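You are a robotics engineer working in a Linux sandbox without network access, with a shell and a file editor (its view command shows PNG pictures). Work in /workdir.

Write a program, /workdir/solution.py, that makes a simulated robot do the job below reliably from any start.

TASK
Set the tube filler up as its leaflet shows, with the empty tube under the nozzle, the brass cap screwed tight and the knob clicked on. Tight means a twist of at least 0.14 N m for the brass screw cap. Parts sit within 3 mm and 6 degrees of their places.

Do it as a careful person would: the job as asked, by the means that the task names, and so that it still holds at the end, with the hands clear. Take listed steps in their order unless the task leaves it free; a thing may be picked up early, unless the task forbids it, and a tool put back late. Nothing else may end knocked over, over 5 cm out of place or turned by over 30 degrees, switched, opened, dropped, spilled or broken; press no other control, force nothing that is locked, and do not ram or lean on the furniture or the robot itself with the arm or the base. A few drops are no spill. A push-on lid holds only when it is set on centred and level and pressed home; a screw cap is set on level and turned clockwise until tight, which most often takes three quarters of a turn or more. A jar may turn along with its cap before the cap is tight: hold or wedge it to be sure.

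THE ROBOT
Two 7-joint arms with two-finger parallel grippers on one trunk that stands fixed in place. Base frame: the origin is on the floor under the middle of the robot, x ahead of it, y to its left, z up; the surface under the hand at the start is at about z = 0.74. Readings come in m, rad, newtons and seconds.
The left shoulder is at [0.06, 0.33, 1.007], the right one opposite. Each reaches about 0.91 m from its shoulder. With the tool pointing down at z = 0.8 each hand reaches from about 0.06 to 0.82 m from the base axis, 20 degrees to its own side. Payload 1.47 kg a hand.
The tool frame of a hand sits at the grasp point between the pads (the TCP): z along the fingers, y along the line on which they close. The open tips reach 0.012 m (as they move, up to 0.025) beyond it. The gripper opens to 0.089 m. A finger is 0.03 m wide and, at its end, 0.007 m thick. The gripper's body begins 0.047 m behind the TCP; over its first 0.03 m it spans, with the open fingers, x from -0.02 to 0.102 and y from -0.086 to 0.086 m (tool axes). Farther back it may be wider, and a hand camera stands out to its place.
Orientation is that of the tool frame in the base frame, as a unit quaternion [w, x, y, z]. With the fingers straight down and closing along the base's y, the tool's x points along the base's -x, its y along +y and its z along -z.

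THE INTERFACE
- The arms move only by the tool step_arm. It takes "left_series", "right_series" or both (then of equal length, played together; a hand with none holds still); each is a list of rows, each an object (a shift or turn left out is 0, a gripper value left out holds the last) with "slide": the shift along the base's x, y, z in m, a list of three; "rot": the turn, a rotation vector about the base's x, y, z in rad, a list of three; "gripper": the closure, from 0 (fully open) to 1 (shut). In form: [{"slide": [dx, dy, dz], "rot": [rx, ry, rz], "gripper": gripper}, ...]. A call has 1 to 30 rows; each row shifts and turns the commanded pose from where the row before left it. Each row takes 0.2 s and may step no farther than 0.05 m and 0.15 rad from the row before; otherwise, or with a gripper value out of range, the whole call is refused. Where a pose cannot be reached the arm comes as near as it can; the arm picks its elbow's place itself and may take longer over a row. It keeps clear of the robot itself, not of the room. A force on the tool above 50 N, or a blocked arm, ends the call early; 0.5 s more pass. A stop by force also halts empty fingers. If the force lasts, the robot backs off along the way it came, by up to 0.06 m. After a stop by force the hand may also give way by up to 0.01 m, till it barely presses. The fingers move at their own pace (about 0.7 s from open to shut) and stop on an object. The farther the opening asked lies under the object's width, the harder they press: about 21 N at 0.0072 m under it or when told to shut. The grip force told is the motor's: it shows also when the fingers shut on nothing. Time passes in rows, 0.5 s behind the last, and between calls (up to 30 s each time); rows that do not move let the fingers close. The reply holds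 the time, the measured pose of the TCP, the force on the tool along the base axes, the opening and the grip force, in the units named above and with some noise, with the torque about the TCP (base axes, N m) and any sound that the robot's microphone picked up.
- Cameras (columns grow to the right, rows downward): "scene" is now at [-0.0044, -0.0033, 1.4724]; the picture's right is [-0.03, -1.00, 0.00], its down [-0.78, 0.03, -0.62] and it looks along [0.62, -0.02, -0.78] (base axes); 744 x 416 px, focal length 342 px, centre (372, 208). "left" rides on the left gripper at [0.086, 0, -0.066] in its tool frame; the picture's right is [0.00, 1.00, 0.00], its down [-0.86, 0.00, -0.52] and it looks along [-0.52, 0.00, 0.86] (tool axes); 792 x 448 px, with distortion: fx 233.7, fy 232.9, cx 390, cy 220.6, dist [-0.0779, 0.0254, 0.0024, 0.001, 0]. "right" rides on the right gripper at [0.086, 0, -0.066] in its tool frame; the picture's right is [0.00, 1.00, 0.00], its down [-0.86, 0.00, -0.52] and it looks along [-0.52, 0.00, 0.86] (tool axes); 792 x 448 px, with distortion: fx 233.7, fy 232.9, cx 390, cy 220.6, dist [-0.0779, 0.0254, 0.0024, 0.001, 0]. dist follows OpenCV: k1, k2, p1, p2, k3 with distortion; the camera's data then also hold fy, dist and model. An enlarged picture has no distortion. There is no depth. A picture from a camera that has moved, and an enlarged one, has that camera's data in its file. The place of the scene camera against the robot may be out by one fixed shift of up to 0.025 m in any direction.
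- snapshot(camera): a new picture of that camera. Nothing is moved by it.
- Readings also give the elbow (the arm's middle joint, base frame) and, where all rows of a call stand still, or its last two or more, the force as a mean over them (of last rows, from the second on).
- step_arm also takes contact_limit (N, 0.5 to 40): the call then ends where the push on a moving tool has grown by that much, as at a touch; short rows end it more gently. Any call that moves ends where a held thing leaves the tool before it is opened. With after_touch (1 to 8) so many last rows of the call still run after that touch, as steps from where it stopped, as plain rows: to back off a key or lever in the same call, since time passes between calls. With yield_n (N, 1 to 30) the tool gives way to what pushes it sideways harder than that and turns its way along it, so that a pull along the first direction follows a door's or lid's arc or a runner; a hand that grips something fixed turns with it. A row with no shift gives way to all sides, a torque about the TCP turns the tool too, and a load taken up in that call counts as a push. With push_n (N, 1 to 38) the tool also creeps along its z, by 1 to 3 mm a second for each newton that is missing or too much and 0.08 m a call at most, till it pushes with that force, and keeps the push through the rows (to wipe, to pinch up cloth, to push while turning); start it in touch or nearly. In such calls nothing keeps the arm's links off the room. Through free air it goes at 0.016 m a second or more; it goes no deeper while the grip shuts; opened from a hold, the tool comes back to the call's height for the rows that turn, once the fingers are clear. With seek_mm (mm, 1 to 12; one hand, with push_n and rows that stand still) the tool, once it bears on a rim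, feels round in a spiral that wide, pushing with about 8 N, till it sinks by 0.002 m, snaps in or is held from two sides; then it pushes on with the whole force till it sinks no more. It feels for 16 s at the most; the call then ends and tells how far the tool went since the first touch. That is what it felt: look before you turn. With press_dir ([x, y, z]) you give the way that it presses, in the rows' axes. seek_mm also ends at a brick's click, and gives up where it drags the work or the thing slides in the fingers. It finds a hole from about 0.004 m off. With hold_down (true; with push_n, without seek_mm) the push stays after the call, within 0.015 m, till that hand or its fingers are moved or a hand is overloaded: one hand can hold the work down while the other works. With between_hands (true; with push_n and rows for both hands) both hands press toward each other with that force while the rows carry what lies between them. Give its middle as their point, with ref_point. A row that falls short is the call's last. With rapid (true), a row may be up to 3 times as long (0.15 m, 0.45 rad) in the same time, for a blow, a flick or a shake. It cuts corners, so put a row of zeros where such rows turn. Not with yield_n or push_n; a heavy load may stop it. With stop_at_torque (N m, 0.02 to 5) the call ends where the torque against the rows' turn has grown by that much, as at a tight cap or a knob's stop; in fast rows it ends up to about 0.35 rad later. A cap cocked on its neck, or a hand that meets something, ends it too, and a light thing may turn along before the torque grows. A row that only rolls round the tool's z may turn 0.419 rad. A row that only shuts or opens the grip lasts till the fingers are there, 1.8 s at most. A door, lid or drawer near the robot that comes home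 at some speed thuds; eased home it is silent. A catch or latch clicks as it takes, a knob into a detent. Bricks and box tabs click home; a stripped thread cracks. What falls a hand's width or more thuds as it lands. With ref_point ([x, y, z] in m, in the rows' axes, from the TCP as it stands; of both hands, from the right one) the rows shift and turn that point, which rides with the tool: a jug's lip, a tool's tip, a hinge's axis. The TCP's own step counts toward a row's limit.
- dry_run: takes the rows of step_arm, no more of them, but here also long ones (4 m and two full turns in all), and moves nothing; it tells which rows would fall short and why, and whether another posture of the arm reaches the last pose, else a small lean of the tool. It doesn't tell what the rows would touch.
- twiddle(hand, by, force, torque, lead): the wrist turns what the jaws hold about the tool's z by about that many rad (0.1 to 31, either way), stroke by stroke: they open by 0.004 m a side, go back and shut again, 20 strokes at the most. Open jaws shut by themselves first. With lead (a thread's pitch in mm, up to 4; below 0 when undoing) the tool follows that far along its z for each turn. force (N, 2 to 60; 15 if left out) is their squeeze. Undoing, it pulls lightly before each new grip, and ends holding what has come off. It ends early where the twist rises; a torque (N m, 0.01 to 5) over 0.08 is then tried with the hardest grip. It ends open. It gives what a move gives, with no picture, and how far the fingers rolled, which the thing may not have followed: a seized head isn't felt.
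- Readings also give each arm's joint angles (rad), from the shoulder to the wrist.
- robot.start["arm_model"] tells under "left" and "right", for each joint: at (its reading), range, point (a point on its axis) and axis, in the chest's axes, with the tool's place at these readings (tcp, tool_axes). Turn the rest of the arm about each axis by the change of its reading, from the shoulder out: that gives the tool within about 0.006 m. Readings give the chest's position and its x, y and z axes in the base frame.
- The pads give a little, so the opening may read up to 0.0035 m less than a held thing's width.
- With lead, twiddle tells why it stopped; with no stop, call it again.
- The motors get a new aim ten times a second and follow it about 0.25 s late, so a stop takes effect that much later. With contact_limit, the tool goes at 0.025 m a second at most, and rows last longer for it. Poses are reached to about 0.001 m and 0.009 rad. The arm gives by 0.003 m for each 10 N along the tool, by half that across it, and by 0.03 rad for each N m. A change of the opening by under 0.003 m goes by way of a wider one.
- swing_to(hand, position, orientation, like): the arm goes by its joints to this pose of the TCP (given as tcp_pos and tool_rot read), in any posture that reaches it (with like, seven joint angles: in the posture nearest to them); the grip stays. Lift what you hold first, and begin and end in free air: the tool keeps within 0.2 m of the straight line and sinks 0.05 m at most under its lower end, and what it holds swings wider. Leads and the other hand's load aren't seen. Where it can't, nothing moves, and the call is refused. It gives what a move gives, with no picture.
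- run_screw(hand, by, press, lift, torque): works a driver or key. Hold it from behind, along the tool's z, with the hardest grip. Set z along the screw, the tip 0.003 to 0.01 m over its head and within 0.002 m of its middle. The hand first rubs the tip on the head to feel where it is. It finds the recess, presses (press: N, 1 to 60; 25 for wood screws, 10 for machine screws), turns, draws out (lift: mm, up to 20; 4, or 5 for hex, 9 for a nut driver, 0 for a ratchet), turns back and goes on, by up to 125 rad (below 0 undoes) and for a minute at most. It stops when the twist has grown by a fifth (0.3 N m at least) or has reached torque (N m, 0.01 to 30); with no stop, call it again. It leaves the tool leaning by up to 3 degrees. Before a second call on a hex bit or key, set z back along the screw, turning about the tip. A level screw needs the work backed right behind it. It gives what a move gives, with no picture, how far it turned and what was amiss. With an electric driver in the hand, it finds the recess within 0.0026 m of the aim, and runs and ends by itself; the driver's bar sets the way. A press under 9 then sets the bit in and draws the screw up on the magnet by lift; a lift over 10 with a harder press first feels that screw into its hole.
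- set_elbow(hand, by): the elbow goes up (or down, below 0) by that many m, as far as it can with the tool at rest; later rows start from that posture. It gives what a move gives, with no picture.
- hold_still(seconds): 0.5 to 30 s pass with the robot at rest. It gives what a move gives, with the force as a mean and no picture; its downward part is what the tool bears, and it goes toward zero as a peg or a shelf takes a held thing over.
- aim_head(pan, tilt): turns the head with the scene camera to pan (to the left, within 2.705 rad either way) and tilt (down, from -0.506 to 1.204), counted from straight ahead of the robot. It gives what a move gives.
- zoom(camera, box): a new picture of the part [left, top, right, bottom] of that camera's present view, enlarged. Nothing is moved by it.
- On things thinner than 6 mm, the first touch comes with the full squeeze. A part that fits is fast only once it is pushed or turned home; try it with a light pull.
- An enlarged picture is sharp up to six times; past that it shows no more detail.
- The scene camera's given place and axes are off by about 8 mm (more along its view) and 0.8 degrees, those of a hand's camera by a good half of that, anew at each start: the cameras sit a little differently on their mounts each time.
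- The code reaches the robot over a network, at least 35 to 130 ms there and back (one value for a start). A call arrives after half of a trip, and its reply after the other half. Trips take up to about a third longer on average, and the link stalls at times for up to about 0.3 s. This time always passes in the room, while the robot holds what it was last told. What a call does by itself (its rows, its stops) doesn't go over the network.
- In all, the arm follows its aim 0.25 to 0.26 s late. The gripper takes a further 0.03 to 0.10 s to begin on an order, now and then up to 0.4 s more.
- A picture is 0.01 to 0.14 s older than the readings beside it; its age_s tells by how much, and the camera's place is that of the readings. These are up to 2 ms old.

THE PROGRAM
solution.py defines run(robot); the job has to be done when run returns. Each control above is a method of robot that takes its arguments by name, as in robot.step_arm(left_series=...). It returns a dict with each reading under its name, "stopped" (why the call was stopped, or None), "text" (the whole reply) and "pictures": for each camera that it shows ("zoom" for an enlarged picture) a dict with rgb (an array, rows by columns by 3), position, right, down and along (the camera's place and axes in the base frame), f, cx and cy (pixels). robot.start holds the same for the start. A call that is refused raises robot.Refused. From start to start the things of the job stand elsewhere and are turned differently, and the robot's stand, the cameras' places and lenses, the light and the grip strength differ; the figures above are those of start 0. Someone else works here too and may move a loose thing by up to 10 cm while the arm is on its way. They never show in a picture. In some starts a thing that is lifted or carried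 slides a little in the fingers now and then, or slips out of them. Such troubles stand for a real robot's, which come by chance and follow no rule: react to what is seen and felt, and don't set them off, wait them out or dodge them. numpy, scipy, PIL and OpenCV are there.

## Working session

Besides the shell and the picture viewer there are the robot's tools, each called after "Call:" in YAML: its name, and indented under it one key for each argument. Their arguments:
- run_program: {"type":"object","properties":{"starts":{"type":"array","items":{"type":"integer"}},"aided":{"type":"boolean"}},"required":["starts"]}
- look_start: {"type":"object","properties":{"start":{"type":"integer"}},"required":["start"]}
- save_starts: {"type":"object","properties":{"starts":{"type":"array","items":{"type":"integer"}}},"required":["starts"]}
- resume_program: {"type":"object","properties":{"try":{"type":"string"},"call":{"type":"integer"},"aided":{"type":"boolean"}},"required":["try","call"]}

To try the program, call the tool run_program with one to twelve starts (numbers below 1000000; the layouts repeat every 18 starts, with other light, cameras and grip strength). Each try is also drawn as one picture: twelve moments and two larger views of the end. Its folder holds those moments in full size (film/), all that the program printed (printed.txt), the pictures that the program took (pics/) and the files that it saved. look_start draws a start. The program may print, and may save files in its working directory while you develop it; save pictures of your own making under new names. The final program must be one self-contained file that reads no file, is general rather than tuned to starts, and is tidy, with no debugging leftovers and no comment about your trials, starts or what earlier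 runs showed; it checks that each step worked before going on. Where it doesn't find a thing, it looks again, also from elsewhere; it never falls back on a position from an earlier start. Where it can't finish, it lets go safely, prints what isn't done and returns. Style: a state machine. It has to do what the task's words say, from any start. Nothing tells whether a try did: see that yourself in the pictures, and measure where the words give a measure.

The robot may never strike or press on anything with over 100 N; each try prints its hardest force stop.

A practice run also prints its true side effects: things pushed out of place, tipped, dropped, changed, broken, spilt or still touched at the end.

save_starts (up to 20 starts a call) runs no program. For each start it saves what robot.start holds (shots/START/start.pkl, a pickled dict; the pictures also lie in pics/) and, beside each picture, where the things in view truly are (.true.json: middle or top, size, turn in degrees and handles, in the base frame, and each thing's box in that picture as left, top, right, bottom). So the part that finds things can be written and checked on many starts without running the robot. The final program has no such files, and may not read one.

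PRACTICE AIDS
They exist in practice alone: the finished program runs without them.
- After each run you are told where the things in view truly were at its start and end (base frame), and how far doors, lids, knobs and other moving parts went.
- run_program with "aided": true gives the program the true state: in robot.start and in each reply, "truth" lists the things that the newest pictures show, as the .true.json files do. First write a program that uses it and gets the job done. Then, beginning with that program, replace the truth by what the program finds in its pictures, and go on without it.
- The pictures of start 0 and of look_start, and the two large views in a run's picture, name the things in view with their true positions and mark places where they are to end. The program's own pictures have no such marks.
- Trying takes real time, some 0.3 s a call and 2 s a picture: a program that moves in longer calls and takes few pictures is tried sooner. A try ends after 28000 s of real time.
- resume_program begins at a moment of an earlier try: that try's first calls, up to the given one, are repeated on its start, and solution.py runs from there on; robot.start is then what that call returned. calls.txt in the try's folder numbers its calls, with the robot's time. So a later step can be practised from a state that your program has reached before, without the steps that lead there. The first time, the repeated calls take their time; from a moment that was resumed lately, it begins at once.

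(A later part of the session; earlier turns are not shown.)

```bash
cd /workdir && cat src/c_motion.py src/d_plan.py
```

```text
# ---------------------------------------------------------------- moving

class Trouble(Exception):
    """A step did not go as planned."""


class Kinematics:
    """The joints of one arm, to tell which poses it reaches with its elbow up."""

    def __init__(self, model, chest):
        self.at, self.range = np.array(model["at"]), np.array(model["range"])
        self.points = placed(np.array(model["point"]), chest)
        self.axes = unit(model["axis"]) @ chest[1].T
        axes = Rotation.from_matrix(np.array(model["tool_axes"]).T).as_matrix()
        self.tool = compose(chest, (np.array(model["tcp"]), axes))
        self.shoulder = self.points[0]

    def chain(self, q):
        """The tool's pose, and each joint's place and axis."""
        pose, points, axes = (np.zeros(3), np.eye(3)), [], []
        for point, axis, angle in zip(self.points, self.axes, q - self.at):
            R = turn(axis * angle)
            points.append(pose[0] + pose[1] @ point)
            axes.append(pose[1] @ axis)
            pose = compose(pose, (point - R @ point, R))
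        return compose(pose, self.tool), np.array(points), np.array(axes)

    def forearm(self, q):
        points = self.chain(q)[1]
        return np.linspace(points[5], points[3], 5)[:4]

    def solve_near(self, pose, q, free=(0, 1, 2, 3, 4, 5, 6)):
        """Joint angles near q for this tool pose, with the elbow not stretched; or None."""
        if length(pose[0] - 0.247 * pose[1][:, 2] - self.shoulder) > 0.74:
            return None
        q, free = q.copy(), list(free)
        for _ in range(30):
            (p, R), points, axes = self.chain(q)
            miss = np.r_[pose[0] - p, 0.3 * rotvec(pose[1] @ R.T)]
            if length(miss) < 2e-4:
                return q if q[3] > 0.6 else None
            J = np.c_[np.cross(axes, p - points), 0.3 * axes][free].T
            step = J.T @ np.linalg.solve(J @ J.T + 2e-4 * np.eye(6), miss)
            q[free] += step * min(1, 0.5 / np.abs(step).max())
        return None

    def solve(self, pose):
        """Joint angles for this tool pose, well within their ranges, or None."""
        out = pose[0] - 0.17 * pose[1][:, 2] - self.shoulder
        q = np.array([self.axes[0, 2] * np.arctan2(out[1], out[0]), 0.3, 0, 1.5, 0, 1.2, 0])
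        (_, R), _, axes = self.chain(q)
        x, y, z, w = Rotation.from_matrix(R.T @ pose[1]).as_quat()
        q[6] = np.sign(axes[6] @ R[:, 2]) * wrap(2 * np.arctan2(z, w))
        q = self.solve_near(pose, q, free=(0, 1, 3, 4, 5, 6))
        if q is None:
            return None
        q[[4, 6]] = wrap(q[[4, 6]])
        inside = np.all((q > self.range[:, 0] + 0.25) & (q < self.range[:, 1] - 0.25))
        return q if inside and q[3] > 0.65 and q[5] > 0.25 else None


def line(a, b):
    """A straight path: it gives the tool's pose for t from 0 to 1."""
    return lambda t: between(a, b, t)


def paces(path, step, turn_step):
    """Into how many even steps a path has to be cut."""
    poses = [path(t) for t in np.linspace(0, 1, 7)]
    return int(np.ceil(1e-9 + 6 * max(max(length(b[0] - a[0]) / step, length(rotvec(b[1] @ a[1].T)) / turn_step)
                                      for a, b in zip(poses, poses[1:]))))


class Body:
    """The robot's arms and cameras, with the latest readings."""

    def __init__(self, robot):
        self.robot = robot
        self.readings = robot.start
        chest = np.array(robot.start["chest position"]), np.array(robot.start["chest axes"]).T
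        self.arms = {hand: Kinematics(robot.start["arm_model"][hand], chest) for hand in SIDE}
        self.lenses = dict(robot.start["pictures"])
        self.mounts = {camera: np.zeros(6) for camera in self.lenses}
        self.carried = {}
        self.heard = ""
        self.settled = False

    def call(self, name, **arguments):
        try:
            reply = getattr(self.robot, name)(**arguments)
        except self.robot.Refused as reason:
            raise Trouble(f"{name} was refused: {reason}") from None
        if "left_tcp_pos" in reply:
            self.readings = reply
            self.heard += str(reply.get("heard", ""))
            self.settled = name == "hold_still"
            for hand, part in list(self.carried.items()):
                if not self.grips(hand, part):
                    del self.carried[hand]
                    raise Trouble(f"the {part.name} slipped out of the {hand} hand")
        return reply

    def rest(self):
        if not self.settled:
            self.call("hold_still", seconds=0.5)

    def pose(self, hand):
        w, x, y, z = self.readings[hand + "_tool_rot"]
        return np.array(self.readings[hand + "_tcp_pos"]), Rotation.from_quat([x, y, z, w]).as_matrix()

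    def gap(self, hand):
        return self.readings[hand + "_finger_gap"]

    def grips(self, hand, part):
        return -4.5 * MM < self.gap(hand) - part.width < 3 * MM

    def squeezes(self, hand):
        return self.readings[hand + "_grasp_force"] > 2

    def clicked(self):
        return "snap" in self.heard or "click" in self.heard

    def joints(self, hand):
        return np.array(self.readings[hand + "_joint angles"])

    def weight(self, hand):
        """What the hand bears, in N."""
        return -self.call("hold_still", seconds=3.0)[hand + "_mean force"][2]

    def rows(self, hand, rows, **options):
        """Plays the rows; returns why they were stopped, or None."""
        for i in range(0, len(rows), 30):
            stopped = self.call("step_arm", **{hand + "_series": rows[i:i + 30]}, **options)["stopped"]
            if stopped:
                return stopped
        return None

    def grip(self, hand, gap):
        self.carried.pop(hand, None)
        self.rows(hand, [{"gripper": float(np.clip(1 - gap / FULL_GAP, 0, 1))}])

    def follow(self, hand, path, step=0.03, **options):
        n = paces(path, step, 0.11)
        t = np.r_[0.3, np.arange(1, n + 1) - 0.15, n] / n if n > 2 else np.arange(1, n + 1) / n
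        poses = [self.pose(hand)] + [path(s) for s in t]
        return self.rows(hand, [{"slide": (b[0] - a[0]).tolist(), "rot": rotvec(b[1] @ a[1].T).tolist()}
                                for a, b in zip(poses, poses[1:])], **options)

    def glide(self, hand, goal, step=0.03, **options):
        return self.follow(hand, line(self.pose(hand), goal), step, **options)

    def feel(self, hand, goal, limit):
        """Goes slowly toward the goal; tells whether a touch of this force came first."""
        return "force" in (self.glide(hand, goal, 0.004, contact_limit=limit) or "")

    def miss(self, hand, goal):
        p, R = self.pose(hand)
        return max(length(goal[0] - p), 0.08 * length(rotvec(goal[1] @ R.T)))

    def move(self, hand, goal, within=4 * MM, step=0.03):
        """Glides through free air to the goal, and makes sure of being there."""
        for _ in range(4):
            if self.miss(hand, goal) < within:
                return
            self.expect_free(hand, self.glide(hand, goal, step))
        if self.miss(hand, goal) > max(within, 2 * MM):
            raise Trouble(f"the {hand} hand does not reach its aim")

    def travel(self, hand, paths, room):
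        """Follows the paths; by feel where they leave little room."""
        caution = {"contact_limit": 4} if room < 0.012 else {}
        for path in paths:
            if self.miss(hand, path(1)) > 2 * MM:
                self.expect_free(hand, self.follow(hand, path, **caution))
                if self.miss(hand, path(1)) > 0.03:
                    raise Trouble(f"the {hand} hand fell short on its way")
                self.move(hand, path(1))

    @staticmethod
    def expect_free(hand, stopped):
        if stopped and "held thing" not in stopped:
            raise Trouble(f"the {hand} hand was {stopped}")

    def swing(self, hand, goal):
        """Goes to the goal by the joints, which brings the arm into its elbow-up posture."""
        x, y, z, w = Rotation.from_matrix(goal[1]).as_quat()
        self.call("swing_to", hand=hand, position=goal[0].tolist(), orientation=[w, x, y, z],
                  like=self.arms[hand].solve(goal).tolist())
        self.move(hand, goal)

    def aim_head(self, pan, tilt):
        self.call("aim_head", pan=pan, tilt=tilt)
        self.rest()
        self.lenses["scene"] = self.call("snapshot", camera="scene")["pictures"]["scene"]

    def camera_pose(self, camera, picture):
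        if camera in SIDE:
            return compose(self.pose(camera), HAND_CAMERA)
        axes = np.array([picture[k] for k in ("right", "down", "along")]).T
        return np.array(picture["position"]), Rotation.from_matrix(axes).as_matrix()

    def framing(self, camera, points, margin):
        """The part of the camera's view that takes in these points, with a margin round them."""
        lens = self.lenses[camera]
        size = np.array(lens["rgb"].shape[1::-1])
        points = np.vstack([np.asarray(points) + margin * np.array(d) for d in product((-1, 1), (-1, 1), (0,))])
        uv = View(lens, self.camera_pose(camera, lens), self.mounts[camera]).project(points)
        low, high = np.clip(uv.min(0), 0, size), np.clip(uv.max(0), 0, size)
        half = size * max(((high - low) / size).max(), 1 / 6) / 2
        middle = np.clip((low + high) / 2, half, size - half)
        return np.round(np.r_[middle - half, middle + half]).astype(int).tolist()

    def look(self, camera, points, margin=0.0):
        """An enlarged picture of these points."""
        if camera in SIDE:
            self.rest()
        return self.zoom(camera, self.framing(camera, points, margin))

    def zoom(self, camera, box):
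        picture = self.call("zoom", camera=camera, box=box)["pictures"]["zoom"]
        blockers = [(fingers(self.gap(camera)) + HAND_BODY, self.pose(camera))] if camera in SIDE else []
        return View(picture, self.camera_pose(camera, picture), self.mounts[camera], blockers)


# ---------------------------------------------------------------- planning

@dataclass
class Grasp:
    """held is the part's pose in the tool frame, and taken what that was when the fingers closed;
    opening is the gap between the fingers beforehand."""
    hand: str
    tool: tuple
    held: tuple
    opening: float
    merit: float
    kind: tuple = ()
    taken: tuple = ()


def holding(part, yaw, pitch, bite, aside=0.0):
    """The tool's pose in the part's frame; yaw and pitch count from a grip straight from above."""
    R = spin(yaw) @ turn([0, pitch, 0]) @ DOWN
    return UP * part.grip - R @ [aside, 0, finger_reach(part.width) - bite], R


def backed_off(tool):
    return shifted(tool, -tool[1][:, 2] * 0.05 + UP * 0.02)


def lean_cost(lean):
    return 14 * abs(lean) + 8 * lean ** 2


def posture_cost(q):
    return 4 * max(abs(q[6]) - 2.2, 0) + 4 * max(abs(q[4]) - 2.2, 0) + 5 * max(1.0 - q[3], 0) + 8 * max(0.6 - q[5], 0)


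class Room:
    """Where the things stand, and how much room that leaves for a hand."""

    def __init__(self, body):
        self.body = body
        self.where = {}
        self.clutter = np.zeros((0, 3))

    def seat(self, part):
        return shifted(self.where[BASE], UP * part.seat)

    def blockers(self, without=None):
        return [(thing.solids, pose) for thing, pose in self.where.items() if thing is not without]

    def cloud(self, without=None, near=None):
        points = np.vstack([self.clutter] + [placed(thing.skin, pose) for thing, pose in self.where.items()
                                             if thing is not without])
        return points if near is None else points[np.linalg.norm(points - near, axis=1) < 0.36]

    def above_table(self, tool, gap):
        """How far the finger tips, and the rest of the hand, are from the table."""
        return [(np.vstack([b.corners for b in blocks]) @ tool[1][2]).min() + tool[0][2] - TABLE_Z
                for blocks in (fingers(gap), HAND_BODY + CAMERA_BODY)]

    def clearance(self, cloud, tool, gap, hand=None, joints=None):
        """The least distance of the hand from the cloud, up to 3 cm; -1 where it would meet the table."""
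        tips, rest = self.above_table(tool, gap)
        if tips < 1.2 * MM or rest < 8 * MM:
            return -1
        x, y, z = tool[1].T @ (cloud - tool[0]).T
        near = (x > -0.09) & (x < 0.15) & (abs(y) < 0.12) & (z < 0.06)
        x, y, z, least = x[near], abs(y[near]), z[near], 0.03
        for block in fingers(gap)[:4] + HAND_BODY + CAMERA_BODY:
            low, high = block.low - least, block.high + least
            near = (z > low[2]) & (z < high[2]) & (x > low[0]) & (x < high[0]) & (y > low[1]) & (y < high[1])
            if near.any():
                least = min(least, block.distance(np.stack([x[near], y[near], z[near]], 1)).min())
        for centre in self.body.arms[hand].forearm(joints) if hand else ():
            high = cloud[cloud[:, 2] > centre[2] - 0.09]
            least = min(least, centre[2] - TABLE_Z - 0.07, np.linalg.norm(high - centre, axis=1).min(initial=1) - 0.06)
        return least

    def passage(self, path, gap, cloud, load):
        """The least clearance of the hand and its load (part, held) along a path."""
        least = 0.03
        for t in np.linspace(0, 1, paces(path, 0.02, 0.2) + 1):
            tool = path(t)
            least = min(least, self.clearance(cloud, tool, gap))
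            if load:
                pose = compose(tool, load[1])
                least = min(least, load[0].box.distance(placed(cloud, invert(pose))).min(initial=1),
                            load[0].lowest(pose) - TABLE_Z)
        return least

    def raised(self, hand, pose, q, level):
        """The pose lifted to a level and drawn back as far as the reach asks, with its joint angles."""
        arm = self.body.arms[hand]
        back = unit((arm.shoulder - pose[0]) * (1, 1, 0))
        for by in np.arange(0, 0.2, 0.015):
            high = shifted(pose, UP * max(level - pose[0][2], 0) + back * by)
            joints = arm.solve_near(high, q)
            if joints is not None:
                return high, joints
        return pose, q

    def way(self, hand, goal, load=None):
        """Paths that lead straight up, across by the joints, and straight down to the goal; and the room on them."""
        arm, start, gap = self.body.arms[hand], self.body.pose(hand), self.body.gap(hand)
        cloud, q_goal = self.cloud(), arm.solve(goal)
        if q_goal is None:
            raise Trouble(f"the aim is out of the {hand} hand's reach")
        at_ends = min(self.passage(line(end, end), gap, cloud, load) for end in (start, goal))
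        best = -1, None
        for level in np.arange(max(start[0][2], goal[0][2]), 1.22, 0.03):
            up, q_up = self.raised(hand, start, self.body.joints(hand), level)
            down, q_down = self.raised(hand, goal, q_goal, level)
            paths = [line(start, up), lambda t, a=q_up, b=q_down: arm.chain(a + (b - a) * t)[0], line(down, goal)]
            rise, cross, sink = (self.passage(path, gap, cloud, load) for path in paths)
            room = min(cross, min(rise, sink) + max(0.015, 0.025 - at_ends))
            if room > best[0] + 2 * MM:
                best = room, paths
            if room > 0.022:
                break
        if best[0] < 2 * MM:
            raise Trouble(f"there is no clear way for the {hand} hand")
        return best[1], best[0]

    def vantage(self, hand, target, distance, yaw, lean=0.0):
        """A tool pose whose camera faces the target, leaning outward as far as the reach asks; or None."""
        arm, cloud = self.body.arms[hand], self.cloud()
        outward = np.cross(unit((target - arm.shoulder) * (1, 1, 0)), UP)
        for farther, more in product((0, 0.03, 0.06, 0.1, 0.15), (0, 0.15, 0.3, 0.45, 0.6)):
            R = turn(outward * (lean + more)) @ spin(yaw) @ DOWN
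            tool = target - R @ (HAND_CAMERA[1][:, 2] * (distance + farther) + HAND_CAMERA[0]), R
            q = arm.solve(tool)
            if q is not None and self.clearance(cloud, tool, FULL_GAP, hand, q) > 0.02:
                return tool
        return None

    def outlooks(self, points, distance, without=None):
        """Up to two (hand, tool pose) for near and unhidden views of these points from different sides."""
        target, found = points.mean(0), []
        for hand, yaw in product(SIDE, np.arange(0, 2 * np.pi, np.pi / 4)):
            tool = self.vantage(hand, target, distance, yaw)
            if tool is not None:
                eye = compose(tool, HAND_CAMERA)[0]
                behind = np.any([hidden(points, eye, *blocker, 0) for blocker in self.blockers(without)], axis=0)
                cost = behind.mean() + 3 * length(eye - target) + 0.2 * length(tool[0] - self.body.arms[hand].shoulder)
                found.append((cost, hand, tool, unit(eye - target)))
        if not found:
            return []
        first = min(found, key=lambda f: f[0])
        second = min(found, key=lambda f: f[0] - min(angle_between(f[3], first[3]), 0.95) + 0.1 * (f[1] != first[1]))
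        return [first[1:3], second[1:3]][:1 + (second is not first)]

    def approach(self, hand, part, relative, cloud):
        """The grasp at this tool pose in the part's frame, if the hand gets there."""
        arm, tool = self.body.arms[hand], compose(self.where[part], relative)
        over = backed_off(tool)
        if self.above_table(tool, part.width)[0] < 1.2 * MM:
            return None
        options = [(min(self.clearance(cloud, between(tool, over, t), part.width + spare) for t in (0, 0.3, 0.6, 1)),
                    spare) for spare in (0.018, 0.009)]
        room, spare = max(options, key=lambda o: min(o[0], 0.012) + 0.25 * o[1])
        q = arm.solve(tool) if room > 1.5 * MM else None
        high = None if q is None else arm.solve(over)
        if high is None or np.abs(high - q).max() > 0.9 or self.clearance(cloud, tool, part.width, hand, q) < MM:
            return None
        merit = ((min(room, 0.012) + 0.25 * spare) / MM - lean_cost(angle_between(tool[1][:, 2], -UP))
                 - posture_cost(q) - posture_cost(high) - 0.5 * abs(abs(q[6]) - 1.4)
                 - 3 * length(tool[0] - arm.shoulder))
        return Grasp(hand, tool, invert(relative), part.width + spare, merit)

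    def grasps(self, part, lean):
        """The grasps of the part where it is that lean by so much (above 0: the camera is on the high side)."""
        pose = self.where[part]
        cloud, up, tilt = self.cloud(part, pose[0]), pose[1][2], tilt_of(pose)
        first = np.arctan2(up[1], up[0]) if np.sin(tilt) > 0.02 else -yaw_of(pose[1])
        for yaw in first + np.arange(0, 2 * np.pi, np.pi / 12) if part.round else (np.pi / 2, -np.pi / 2):
            if part.round and abs(np.sin(yaw - first) * np.sin(tilt)) > 0.55:
                continue
            pitch = wrap(np.arctan2(np.sin(tilt) * np.cos(yaw - first), np.cos(tilt)) + lean)
            asides = (0, 8 * MM, -8 * MM) if abs(np.sin(pitch)) + abs(lean) > 0.1 else (0,)
            for hand in SIDE:
                if self.body.arms[hand].solve(compose(pose, holding(part, yaw, pitch, 0))) is None:
                    continue
                for bite, aside in product(part.bites, asides):
                    relative = holding(part, yaw, pitch, bite, aside)
                    palm = HAND_BODY[0].distance(placed(part.skin, invert(relative))).min()
                    grasp = self.approach(hand, part, relative, cloud) if palm > 4 * MM else None
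                    if grasp:
                        grasp.merit += 0.9 * bite / MM - 0.15 * abs(aside) / MM
                        grasp.kind = hand, round(pitch, 2), bite, aside, 0 if part.round else yaw
                        yield grasp

    def placing(self, hand, part, held, goal, drop, any_turn):
        """The best (merit, pose of the part) for lowering it by drop onto the goal; or None."""
        arm, cloud = self.body.arms[hand], self.cloud(part, goal[0])
        across = compose(goal, invert(held))[1][:, 1]
        square = yaw_of(self.where[BASE][1]) - np.arctan2(across[1], across[0]) if any_turn else 0
        middle, best = part.middle(goal), None
        for angle in square + np.arange(0, 2 * np.pi, np.pi / 12 if any_turn else np.pi):
            pose = middle + spin(angle) @ (goal[0] - middle), spin(angle) @ goal[1]
            tool = compose(pose, invert(held))
            room = min(self.clearance(cloud, tool, part.width) + 0.5 * MM,
                       self.clearance(cloud, tool, part.width + 0.012))
            q = arm.solve(tool) if room > 1.2 * MM else None
            high = None if q is None else arm.solve(shifted(tool, UP * drop))
            if high is None or np.abs(high - q).max() > 0.9:
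                continue
            room = min(room, self.clearance(cloud, shifted(tool, UP * drop / 2), part.width + 0.012),
                       self.clearance(cloud, backed_off(tool), part.width + 0.012, hand, q))
            eye = compose(tool, HAND_CAMERA)[0] + UP * drop
            unseen = hidden(placed(part.core, pose) + UP * drop, eye, POSTS, self.where[BASE], 3 * MM).mean()
            merit = (min(room, 0.008) / MM - lean_cost(angle_between(tool[1][:, 2], -UP)) - posture_cost(q)
                     - posture_cost(high) - 0.4 * abs(q[6] - self.body.joints(hand)[6]) - 12 * unseen)
            if room > 1.2 * MM and (best is None or merit > best[0]):
                best = merit, pose
        return best

    def fitting(self, hand, part, held):
        """The best (merit, pose of the part) for fitting it as it is held; or None."""
        if angle_between(held[1][:, 2], -UP) > 1.3:
            return None
        return self.placing(hand, part, held, self.seat(part), part.entry - part.seat + 0.016, part.round)

    def staging(self, hand, part, held, tilts):
        """The best (merit, pose of the part) for resting it on a free spot, at the least of these tilts; or None."""
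        spots = lattice((0.38, 0.58), (-0.3, 0.45), 0.04)
        cloud = self.cloud(part)[::3, :2]
        free = np.array([np.linalg.norm(cloud - spot[:2], axis=1).min() for spot in spots])
        appeal = np.minimum(free, 0.14) - 0.3 * np.linalg.norm(spots - (0.46, 0.12 * SIDE[hand], 0), axis=1)
        hinge = unit(held[1][1] * (1, 1, 0))
        for tilt in tilts:
            found = []
            for i, sign in product(np.argsort(-appeal)[:9:4], (1, -1) if np.sin(tilt) > 0.1 else (1,)):
                goal = shifted(part.resting(turn(hinge * sign * tilt), TABLE_Z), spots[i])
                tool = compose(goal, invert(held))
                if free[i] > part.radius + 0.04 and tool[1][2, 2] < -0.15:
                    found.append(self.placing(hand, part, held, goal, 0.03, True))
            if any(found):
                merit, pose = max(filter(None, found), key=lambda f: f[0])
                return merit - 40 * tilt, pose
        return None

    def plan(self, part, failed):
        """The best grasp for fitting the part, else for resting it more upright or more in the open; or None.

        failed lists the tool's rotations in grasps that did not work."""
        tilt = tilt_of(self.where[part])
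        tilts = part.rests[part.rests < tilt + 0.9]
        leans = sorted(np.r_[-0.55, np.arange(-0.45, 1.4, 0.15)].round(2), key=abs)
        grasps = lru_cache(lambda lean: sorted(self.grasps(part, lean), key=lambda g: -g.merit))
        for onward, slack in ((lambda g: self.fitting(g.hand, part, g.held), 0.16 + tilt / 2),
                              (lambda g: self.staging(g.hand, part, g.held, tilts), 0.16 + tilt)):
            best, outcomes, limit = (-np.inf, None), {}, np.inf
            for lean in leans:
                if abs(lean) > limit or best[0] > 17 + 0.9 * part.bites[0] / MM:
                    break
                for grasp in grasps(lean):
                    merit = grasp.merit - 6 * sum(max(1 - length(rotvec(grasp.tool[1].T @ R)), 0) for R in failed)
                    if merit + 8 > best[0] and grasp.kind not in outcomes:
                        outcomes[grasp.kind] = onward(grasp)
                    if outcomes.get(grasp.kind) and merit + outcomes[grasp.kind][0] > best[0]:
                        best, limit = (merit + outcomes[grasp.kind][0], grasp), min(limit, abs(lean) + slack)
            if best[1]:
                return best[1]
        return None

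    def cap_grasps(self):
        """The best pair of grasps: a nearly level one to hold the barrel, and one from above to turn the cap."""
        yaws, pairs = np.arange(0, 2 * np.pi, np.pi / 12), []
        for holder, turner in (("left", "right"), ("right", "left")):
            near = self.cloud(BARREL, self.where[BARREL][0])
            holds = [self.approach(holder, BARREL, holding(BARREL, yaw, 0.1 - np.pi / 2, 15 * MM, -6 * MM), near)
                     for yaw in yaws]
            holds = [g for g in holds if g and g.tool[1][0, 2] > -0.1 and g.tool[1][1, 2] * SIDE[holder] < -0.3]
            near = self.cloud(CAP, self.where[CAP][0])
            turns = [self.approach(turner, CAP, holding(CAP, yaw, 0, CAP.bites[0]), near) for yaw in yaws]
            if holds and any(turns):
                pairs.append([max(filter(None, grasps), key=lambda g: g.merit) for grasps in (holds, turns)])
        return max(pairs, key=lambda pair: pair[0].merit + pair[1].merit, default=None)
```

```bash
cd /workdir && sed -n 1,380p src/e_job.py
```

```text
# ---------------------------------------------------------------- the job

SEEN = 0.38
CLEARLY_SEEN = 0.52
MAX_SETBACKS = 12


def parked(hand):
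    return np.array([0.28, 0.52 * SIDE[hand], 1.02]), spin(SIDE[hand] * np.pi / 2) @ DOWN


def overlap(a, pose_a, b, pose_b):
    """Whether a good share of thing a would be inside thing b."""
    inner = placed(placed(a.core, pose_a), invert(pose_b))
    return np.mean(np.any([solid.inside(inner, 3 * MM) for solid in b.solids], axis=0)) > 0.3


def clashes(thing, pose, others):
    return any(overlap(thing, pose, *other) or overlap(*other, thing, pose)
               for other in others if other[0] not in (thing, BATTENS))


class Job:
    """The state machine. Each state is a method that returns the next state, or None at the end."""

    def __init__(self, robot):
        self.body = Body(robot)
        self.room = Room(self.body)
        self.calibrated = {}
        self.bench_box = None
        self.first_view = None
        self.first_places = {}
        self.last_view = None
        self.fitted = []
        self.upset = set()
        self.cap_turned = 0.0
        self.cap_tight = False
        self.knob_clicked = False
        self.part = None
        self.leads = None
        self.grasp = None
        self.goal = None
        self.failed_grasps = []
        self.failed_state = None
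        self.setbacks = Counter()

    def run(self):
        state = self.find_base
        while state:
            try:
                state = state()
            except Trouble as trouble:
                print(f"{state.__name__}: {trouble}")
                self.failed_state = state
                self.setbacks[self.part] += 1
                state = self.recover if self.setbacks[self.part] < MAX_SETBACKS else self.give_up

    # ---- states: getting ready

    def find_base(self):
        for hand in SIDE:
            self.body.swing(hand, parked(hand))
        for pan, tilt in ((0, 0.92), (0.35, 0.92), (-0.35, 0.92), (0, 0.7), (0, 1.1)):
            self.body.aim_head(pan, tilt)
            corners = list(product((0.25, 0.88), (-0.42, 0.48), (TABLE_Z, TABLE_Z + 0.06)))
            self.bench_box = self.body.framing("scene", corners, 0)
            view = self.overview()
            found = search(view, BASE, BASE.stances(TABLE_Z, [0]), WORK_AREA, keep=2)
            if found and found[0][0] > 0.35:
                self.room.where[BASE] = found[0][1]
                self.locate(view, [RACK, *PARTS])
                return self.calibrate
        raise Trouble("the filler's base is not to be seen")

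    def calibrate(self):
        """Finds how the cameras sit on their mounts, from pictures of the base."""
        body, room = self.body, self.room
        for hand in SIDE:
            if hand not in self.calibrated:
                self.calibrated[hand] = self.calibrate_hand(hand)
        left, right = self.calibrated.values()
        if length(left[0] - right[0]) > 1.5 * MM:
            self.calibrated = {}
            raise Trouble("the hand cameras disagree on the base's place")
        base = room.where[BASE] = (left[0] + right[0]) / 2, right[1]
        view = self.overview()
        found = search(view, BASE, [(UP * TABLE_Z, base[1])], around(base[0], 0.07), keep=1)
        if not found or found[0][0] < 0.3:
            raise Trouble("the head camera does not show the base")
        body.mounts["scene"][:3] += (base[0] - found[0][1][0]) @ view.R
        view.remount(body.mounts["scene"])
        self.locate(view, [RACK, *PARTS])
        if YOKE in room.where:
            room.where[BATTENS] = shifted(room.where[YOKE], -UP * YOKE_STAND)
        self.first_view, self.first_places = view, dict(room.where)
        return self.choose

    # ---- states: finding and taking a part

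    def choose(self):
        """Takes up the leaflet's next step."""
        if CAP in self.fitted and not self.cap_tight:
            return self.tighten
        part = next((p for p in PARTS if p not in self.fitted), None)
        if part is not self.part:
            self.part, self.failed_grasps = part, []
        return self.survey if part else self.finish

    def survey(self):
        """Looks whether the loose things still stand where they stood."""
        room, view = self.room, self.overview()
        self.locate(view, [thing for thing in (RACK, *PARTS) if thing not in (TUBE, *self.fitted, *self.upset)
                           and not self.still_there(view, thing)])
        room.clutter = clutter(view, room.where)
        if self.part not in room.where:
            return self.look_for
        return self.study if self.part in self.upset else self.examine

    def examine(self):
        """Looks from above the planned grasp whether the part stands as expected."""
        body, room, part = self.body, self.room, self.part
        believed = room.where[part]
        grasp = room.plan(part, self.failed_grasps)
        if not grasp:
            return self.study
        body.grip(grasp.hand, grasp.opening)
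        self.go(grasp.hand, backed_off(grasp.tool))
        pose = self.confirm(body.look(grasp.hand, placed(part.skin[::7], believed), 0.025), believed)
        if pose:
            room.where[part] = pose
            self.grasp = room.approach(grasp.hand, part, invert(grasp.held), room.cloud(part, pose[0]))
            return self.take if self.grasp else self.plan_grasp
        self.locate(self.overview(), [RACK if part is TUBE else part])
        if length(room.where.setdefault(part, believed)[0] - believed[0]) > 0.015:
            self.setbacks[part] += 1
            return self.examine if self.setbacks[part] < MAX_SETBACKS else self.give_up
        return self.study

    def look_for(self):
        """Takes up the next place where the missing part may lie."""
        self.room.where.pop(self.part, None)
        self.leads = self.leads or self.likely_places()
        pose = next(self.leads, None)
        if pose is None:
            self.setbacks[self.part] += 3
            raise Trouble(f"the {self.part.name} is nowhere to be seen")
        self.room.where[self.part] = pose
        return self.study

    def study(self):
        """Looks at the part from two sides, to tell how it lies."""
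        body, room, part = self.body, self.room, self.part
        self.upset.add(part)
        believed, views = room.where[part], []
        points = placed(part.skin[::15], believed)
        for hand, tool in room.outlooks(points, 0.17, part):
            if body.gap(hand) < FULL_GAP - 5 * MM:
                body.grip(hand, FULL_GAP)
            self.go(hand, tool)
            views.append(body.look(hand, points, 0.035))
        pose = self.recognise(views, believed) if views else None
        if pose is None:
            return self.look_for
        room.where[part], self.leads = pose, None
        room.clutter = clutter(self.last_view, room.where)
        if self.in_place(pose) and (part is not KNOB or self.knob_clicked):
            return self.accept
        return self.plan_grasp

    def plan_grasp(self):
        room, part = self.room, self.part
        self.grasp = room.plan(part, self.failed_grasps)
        if not self.grasp:
            room.clutter = room.clutter[np.linalg.norm(room.clutter - part.middle(room.where[part]), axis=1) > 0.06]
            self.grasp = room.plan(part, self.failed_grasps)
        if not self.grasp:
            raise Trouble(f"there is no way to grasp the {part.name}")
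        return self.take

    def take(self):
        """Grasps the part and lifts it clear of what it stands on or in."""
        body, room, part, grasp = self.body, self.room, self.part, self.grasp
        self.failed_grasps.append(grasp.tool[1])
        self.reach_round(part, grasp)
        self.upset.add(part)
        body.grip(grasp.hand, part.width - SQUEEZE)
        body.rest()
        if not body.grips(grasp.hand, part):
            raise Trouble(f"the fingers did not close on the {part.name}")
        self.failed_grasps.pop()
        self.knob_clicked = False
        tool, pose = body.pose(grasp.hand), room.where.pop(part)
        held = compose(invert(tool), pose)
        grasp.taken = grasp.held = shifted(held, placed(UP * part.grip, held) * (0, -1, 0))
        grasp.tool = tool
        body.carried[grasp.hand] = part
        on_filler = length((pose[0] - room.where[BASE][0])[:2]) < 0.015
        rise = max(TABLE_Z + part.entry + 0.01 - pose[0][2], 0.01) if on_filler else 0.04
        if body.feel(grasp.hand, room.raised(grasp.hand, tool, body.joints(grasp.hand), tool[0][2] + rise)[0], 15):
            self.failed_grasps.append(tool[1])
            raise Trouble(f"the {part.name} does not come free")
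        return self.carry

    # ---- states: fitting a part

    def carry(self):
        """Brings the part over its place, and looks how it sits in the fingers."""
        room, part, grasp = self.room, self.part, self.grasp
        for _ in range(3):
            fitting = room.fitting(grasp.hand, part, grasp.held)
            if not fitting:
                return self.put_aside
            over = shifted(fitting[1], UP * (part.entry - part.seat + 0.016))
            self.go(grasp.hand, compose(over, invert(grasp.held)))
            before = grasp.held
            self.goal = shifted(fitting[1], self.sight())
            if length(grasp.held[1] - before[1]) < 0.08:
                return self.insert
        raise Trouble(f"the {part.name} keeps turning in the fingers")

    def insert(self):
        """Lowers the part till it rests in its place, feeling for the opening where it does not go in."""
        body, part, hand = self.body, self.part, self.grasp.hand
        onward = self.press_on if part is KNOB else self.release
        body.heard = ""
        for attempt in range(3):
            body.move(hand, self.tool_at(part.entry - part.seat + 0.003), within=0.3 * MM, step=0.005)
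            if self.lower():
                return onward
            body.rows(hand, [{}] * 10, push_n=8, seek_mm=2 + attempt, press_dir=[0, 0, -1])
            if self.lower():
                return onward
            body.feel(hand, self.tool_at(part.entry - part.seat + 0.012), 15)
            self.goal = shifted((self.room.seat(part)[0], self.goal[1]), self.sight())
        self.failed_grasps.append(self.grasp.tool[1])
        raise Trouble(f"the {part.name} does not go into its place")

    def press_on(self):
        """Makes sure of the knob: by its click, or else by the piston coming along on a light pull."""
        body, hand = self.body, self.grasp.hand
        for force in (8, 16, 25):
            if not body.clicked():
                body.rows(hand, [{}] * 8, push_n=force, press_dir=[0, 0, -1])
            if body.clicked():
                self.knob_clicked = True
            else:
                body.feel(hand, self.tool_at(0.008), 10)
                fast = body.weight(hand) > 0.7
                self.knob_clicked = self.lower() and fast
            if self.knob_clicked:
                return self.release
        raise Trouble("the knob does not click on")

    def release(self):
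        """Lets go, and looks whether the part stays in its place."""
        body, room, part, hand = self.body, self.room, self.part, self.grasp.hand
        room.where[part] = self.goal
        self.let_go(hand)
        view = body.look(hand, placed(part.skin[::7], self.goal), 0.02)
        others = room.blockers(part)
        pose = settle([view], part, self.goal, [2 * MM] * 3 + [0.02, 0.02, 0.02 * (not part.round)], 2 * MM, others)
        return self.accept if score(view, part, pose, others) > 0.3 and self.in_place(pose) else self.study

    def accept(self):
        self.room.where[self.part] = self.room.seat(self.part)
        self.fitted.append(self.part)
        self.park_both()
        return self.choose

    def put_aside(self):
        """Rests the part on a free spot, as upright as this grasp allows, or else where it was; to take it anew."""
        body, room, part, grasp = self.body, self.room, self.part, self.grasp
        staging = room.staging(grasp.hand, part, grasp.held, part.rests)
        goal = staging[1] if staging else compose(grasp.tool, grasp.taken)
        self.go(grasp.hand, compose(shifted(goal, UP * 0.03), invert(grasp.held)))
        self.sight()
        body.feel(grasp.hand, compose(shifted(goal, -UP * 0.01), invert(grasp.held)), 3)
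        room.where[part] = compose(body.pose(grasp.hand), grasp.held)
        self.let_go(grasp.hand)
        self.setbacks[part] += 1
        return self.study if self.setbacks[part] < MAX_SETBACKS else self.give_up

    def tighten(self):
        """Screws the cap tight while the other hand keeps the barrel from turning along."""
        body, room = self.body, self.room
        self.fitted.remove(CAP)
        pair = room.cap_grasps()
        if not pair:
            raise Trouble("the hands cannot both get at the barrel and the cap")
        hold, screw = pair
        self.reach_round(BARREL, hold, look=False)
        body.grip(hold.hand, BARREL.width - SQUEEZE)
        body.rest()
        if not body.grips(hold.hand, BARREL):
            raise Trouble("the fingers did not close on the barrel")
        self.reach_round(CAP, screw, look=False)
        stops = 0
        for _ in range(7):
            reply = body.call("twiddle", hand=screw.hand, by=5.0, force=20, torque=CAP_TORQUE, lead=THREAD_PITCH_MM)
            self.cap_turned += reply["fingers rolled"]
            stops = stops + 1 if "torque asked" in (reply["stopped"] or "") else 0
            if stops == 2:
                break
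        view = body.look(screw.hand, placed(CAP.skin[::7], room.where[CAP]), 0.012)
        halfway = shifted(room.where[BASE], UP * (CAP_TIGHT + CAP.seat) / 2)
        room.where[CAP] = settle([view], CAP, halfway, [MM, MM, 3 * MM, 0, 0, 0], 3 * MM, room.blockers(CAP))
        sunk = room.seat(CAP)[0][2] - room.where[CAP][0][2]
        fed = self.cap_turned / (2 * np.pi) * THREAD_PITCH_MM * MM
        self.cap_tight = stops == 2 and (sunk + fed) / 2 > 0.6 * (CAP.seat - CAP_TIGHT)
        if stops == 2 and not self.cap_tight:
            body.call("twiddle", hand=screw.hand, by=-self.cap_turned - 0.5, force=30, lead=-THREAD_PITCH_MM)
        for hand in (screw.hand, hold.hand):
            self.let_go(hand)
            self.park(hand)
        if not self.cap_tight:
            self.cap_turned = 0.0
            raise Trouble("the cap did not come tight on its seat")
        self.fitted.append(CAP)
        return self.choose

    # ---- states: ending

    def recover(self):
        """Gets the hands empty and clear, to go on from there."""
        self.leads = None
        if self.body.carried and self.failed_state not in (self.take, self.put_aside, self.recover):
            return self.put_aside
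        if BASE not in self.room.where:
            return self.find_base
        for hand in self.steepest_first():
            self.clear(hand)
        return self.choose if self.part else self.calibrate

    def give_up(self):
        for hand in self.steepest_first():
            try:
                self.clear(hand)
            except Trouble as trouble:
                print(f"clearing the {hand} hand: {trouble}")
        undone = [f"fitting the {part.name}" for part in PARTS if part not in self.fitted]
        print("Not done:", ", ".join(undone + ["tightening the cap"] * (not self.cap_tight)))

    def finish(self):
        print("Done: all parts are fitted, the cap is tight and the knob is clicked on.")

    # ---- seeing things

    def overview(self):
        """A picture of the bench from the head camera, with the arms out of the way."""
        self.park_both()
        self.last_view = self.body.zoom("scene", self.bench_box)
        return self.last_view

    def calibrate_hand(self, hand):
        """Sets the hand camera's mount from three views of the base; returns the base's pose."""
        body, room = self.body, self.room
        body.mounts[hand] = np.zeros(6)
        views, sightings = [], []
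        for yaw, lean in ((0.3, 0), (1.9, 0.3), (3.1, 0), (1.1, 0.15), (2.5, 0.15), (-0.6, 0)):
            base = room.where[BASE]
            tool = room.vantage(hand, base[0] + UP * 0.04, 0.225, SIDE[hand] * yaw, lean) if len(views) < 3 else None
            if tool is None:
                continue
            self.go(hand, tool)
            view = body.look(hand, placed(BASE.skin[::20], base), 0.02 if views or self.calibrated else 0.04)
            stances = [(UP * (TABLE_Z + dz), base[1] @ spin(angle))
                       for angle in (-0.04, 0, 0.04) for dz in np.linspace(-0.024, 0.024, 9)]
            poses = [settle([view], BASE, pose, [3 * MM] * 3 + [0.01] * 3, 4 * MM)
                     for _, pose in search(view, BASE, stances, around(base[0], 0.05), keep=2)]
            pose = max(poses, key=lambda p: score(view, BASE, p), default=None)
            if pose and score(view, BASE, pose) > CLEARLY_SEEN:
                views.append(view)
                sightings.append(pose[0])
                room.where[BASE] = pose[0] * (1, 1, 0) + UP * TABLE_Z, spin(yaw_of(pose[1]))
        if len(views) < 3:
            raise Trouble(f"the {hand} camera shows too little of the base")
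        rows = np.vstack([np.c_[-view.R, np.eye(3)[:, :2]] for view in views])
        rough = np.linalg.lstsq(rows, np.ravel(sightings - UP * TABLE_Z), rcond=None)[0]
```

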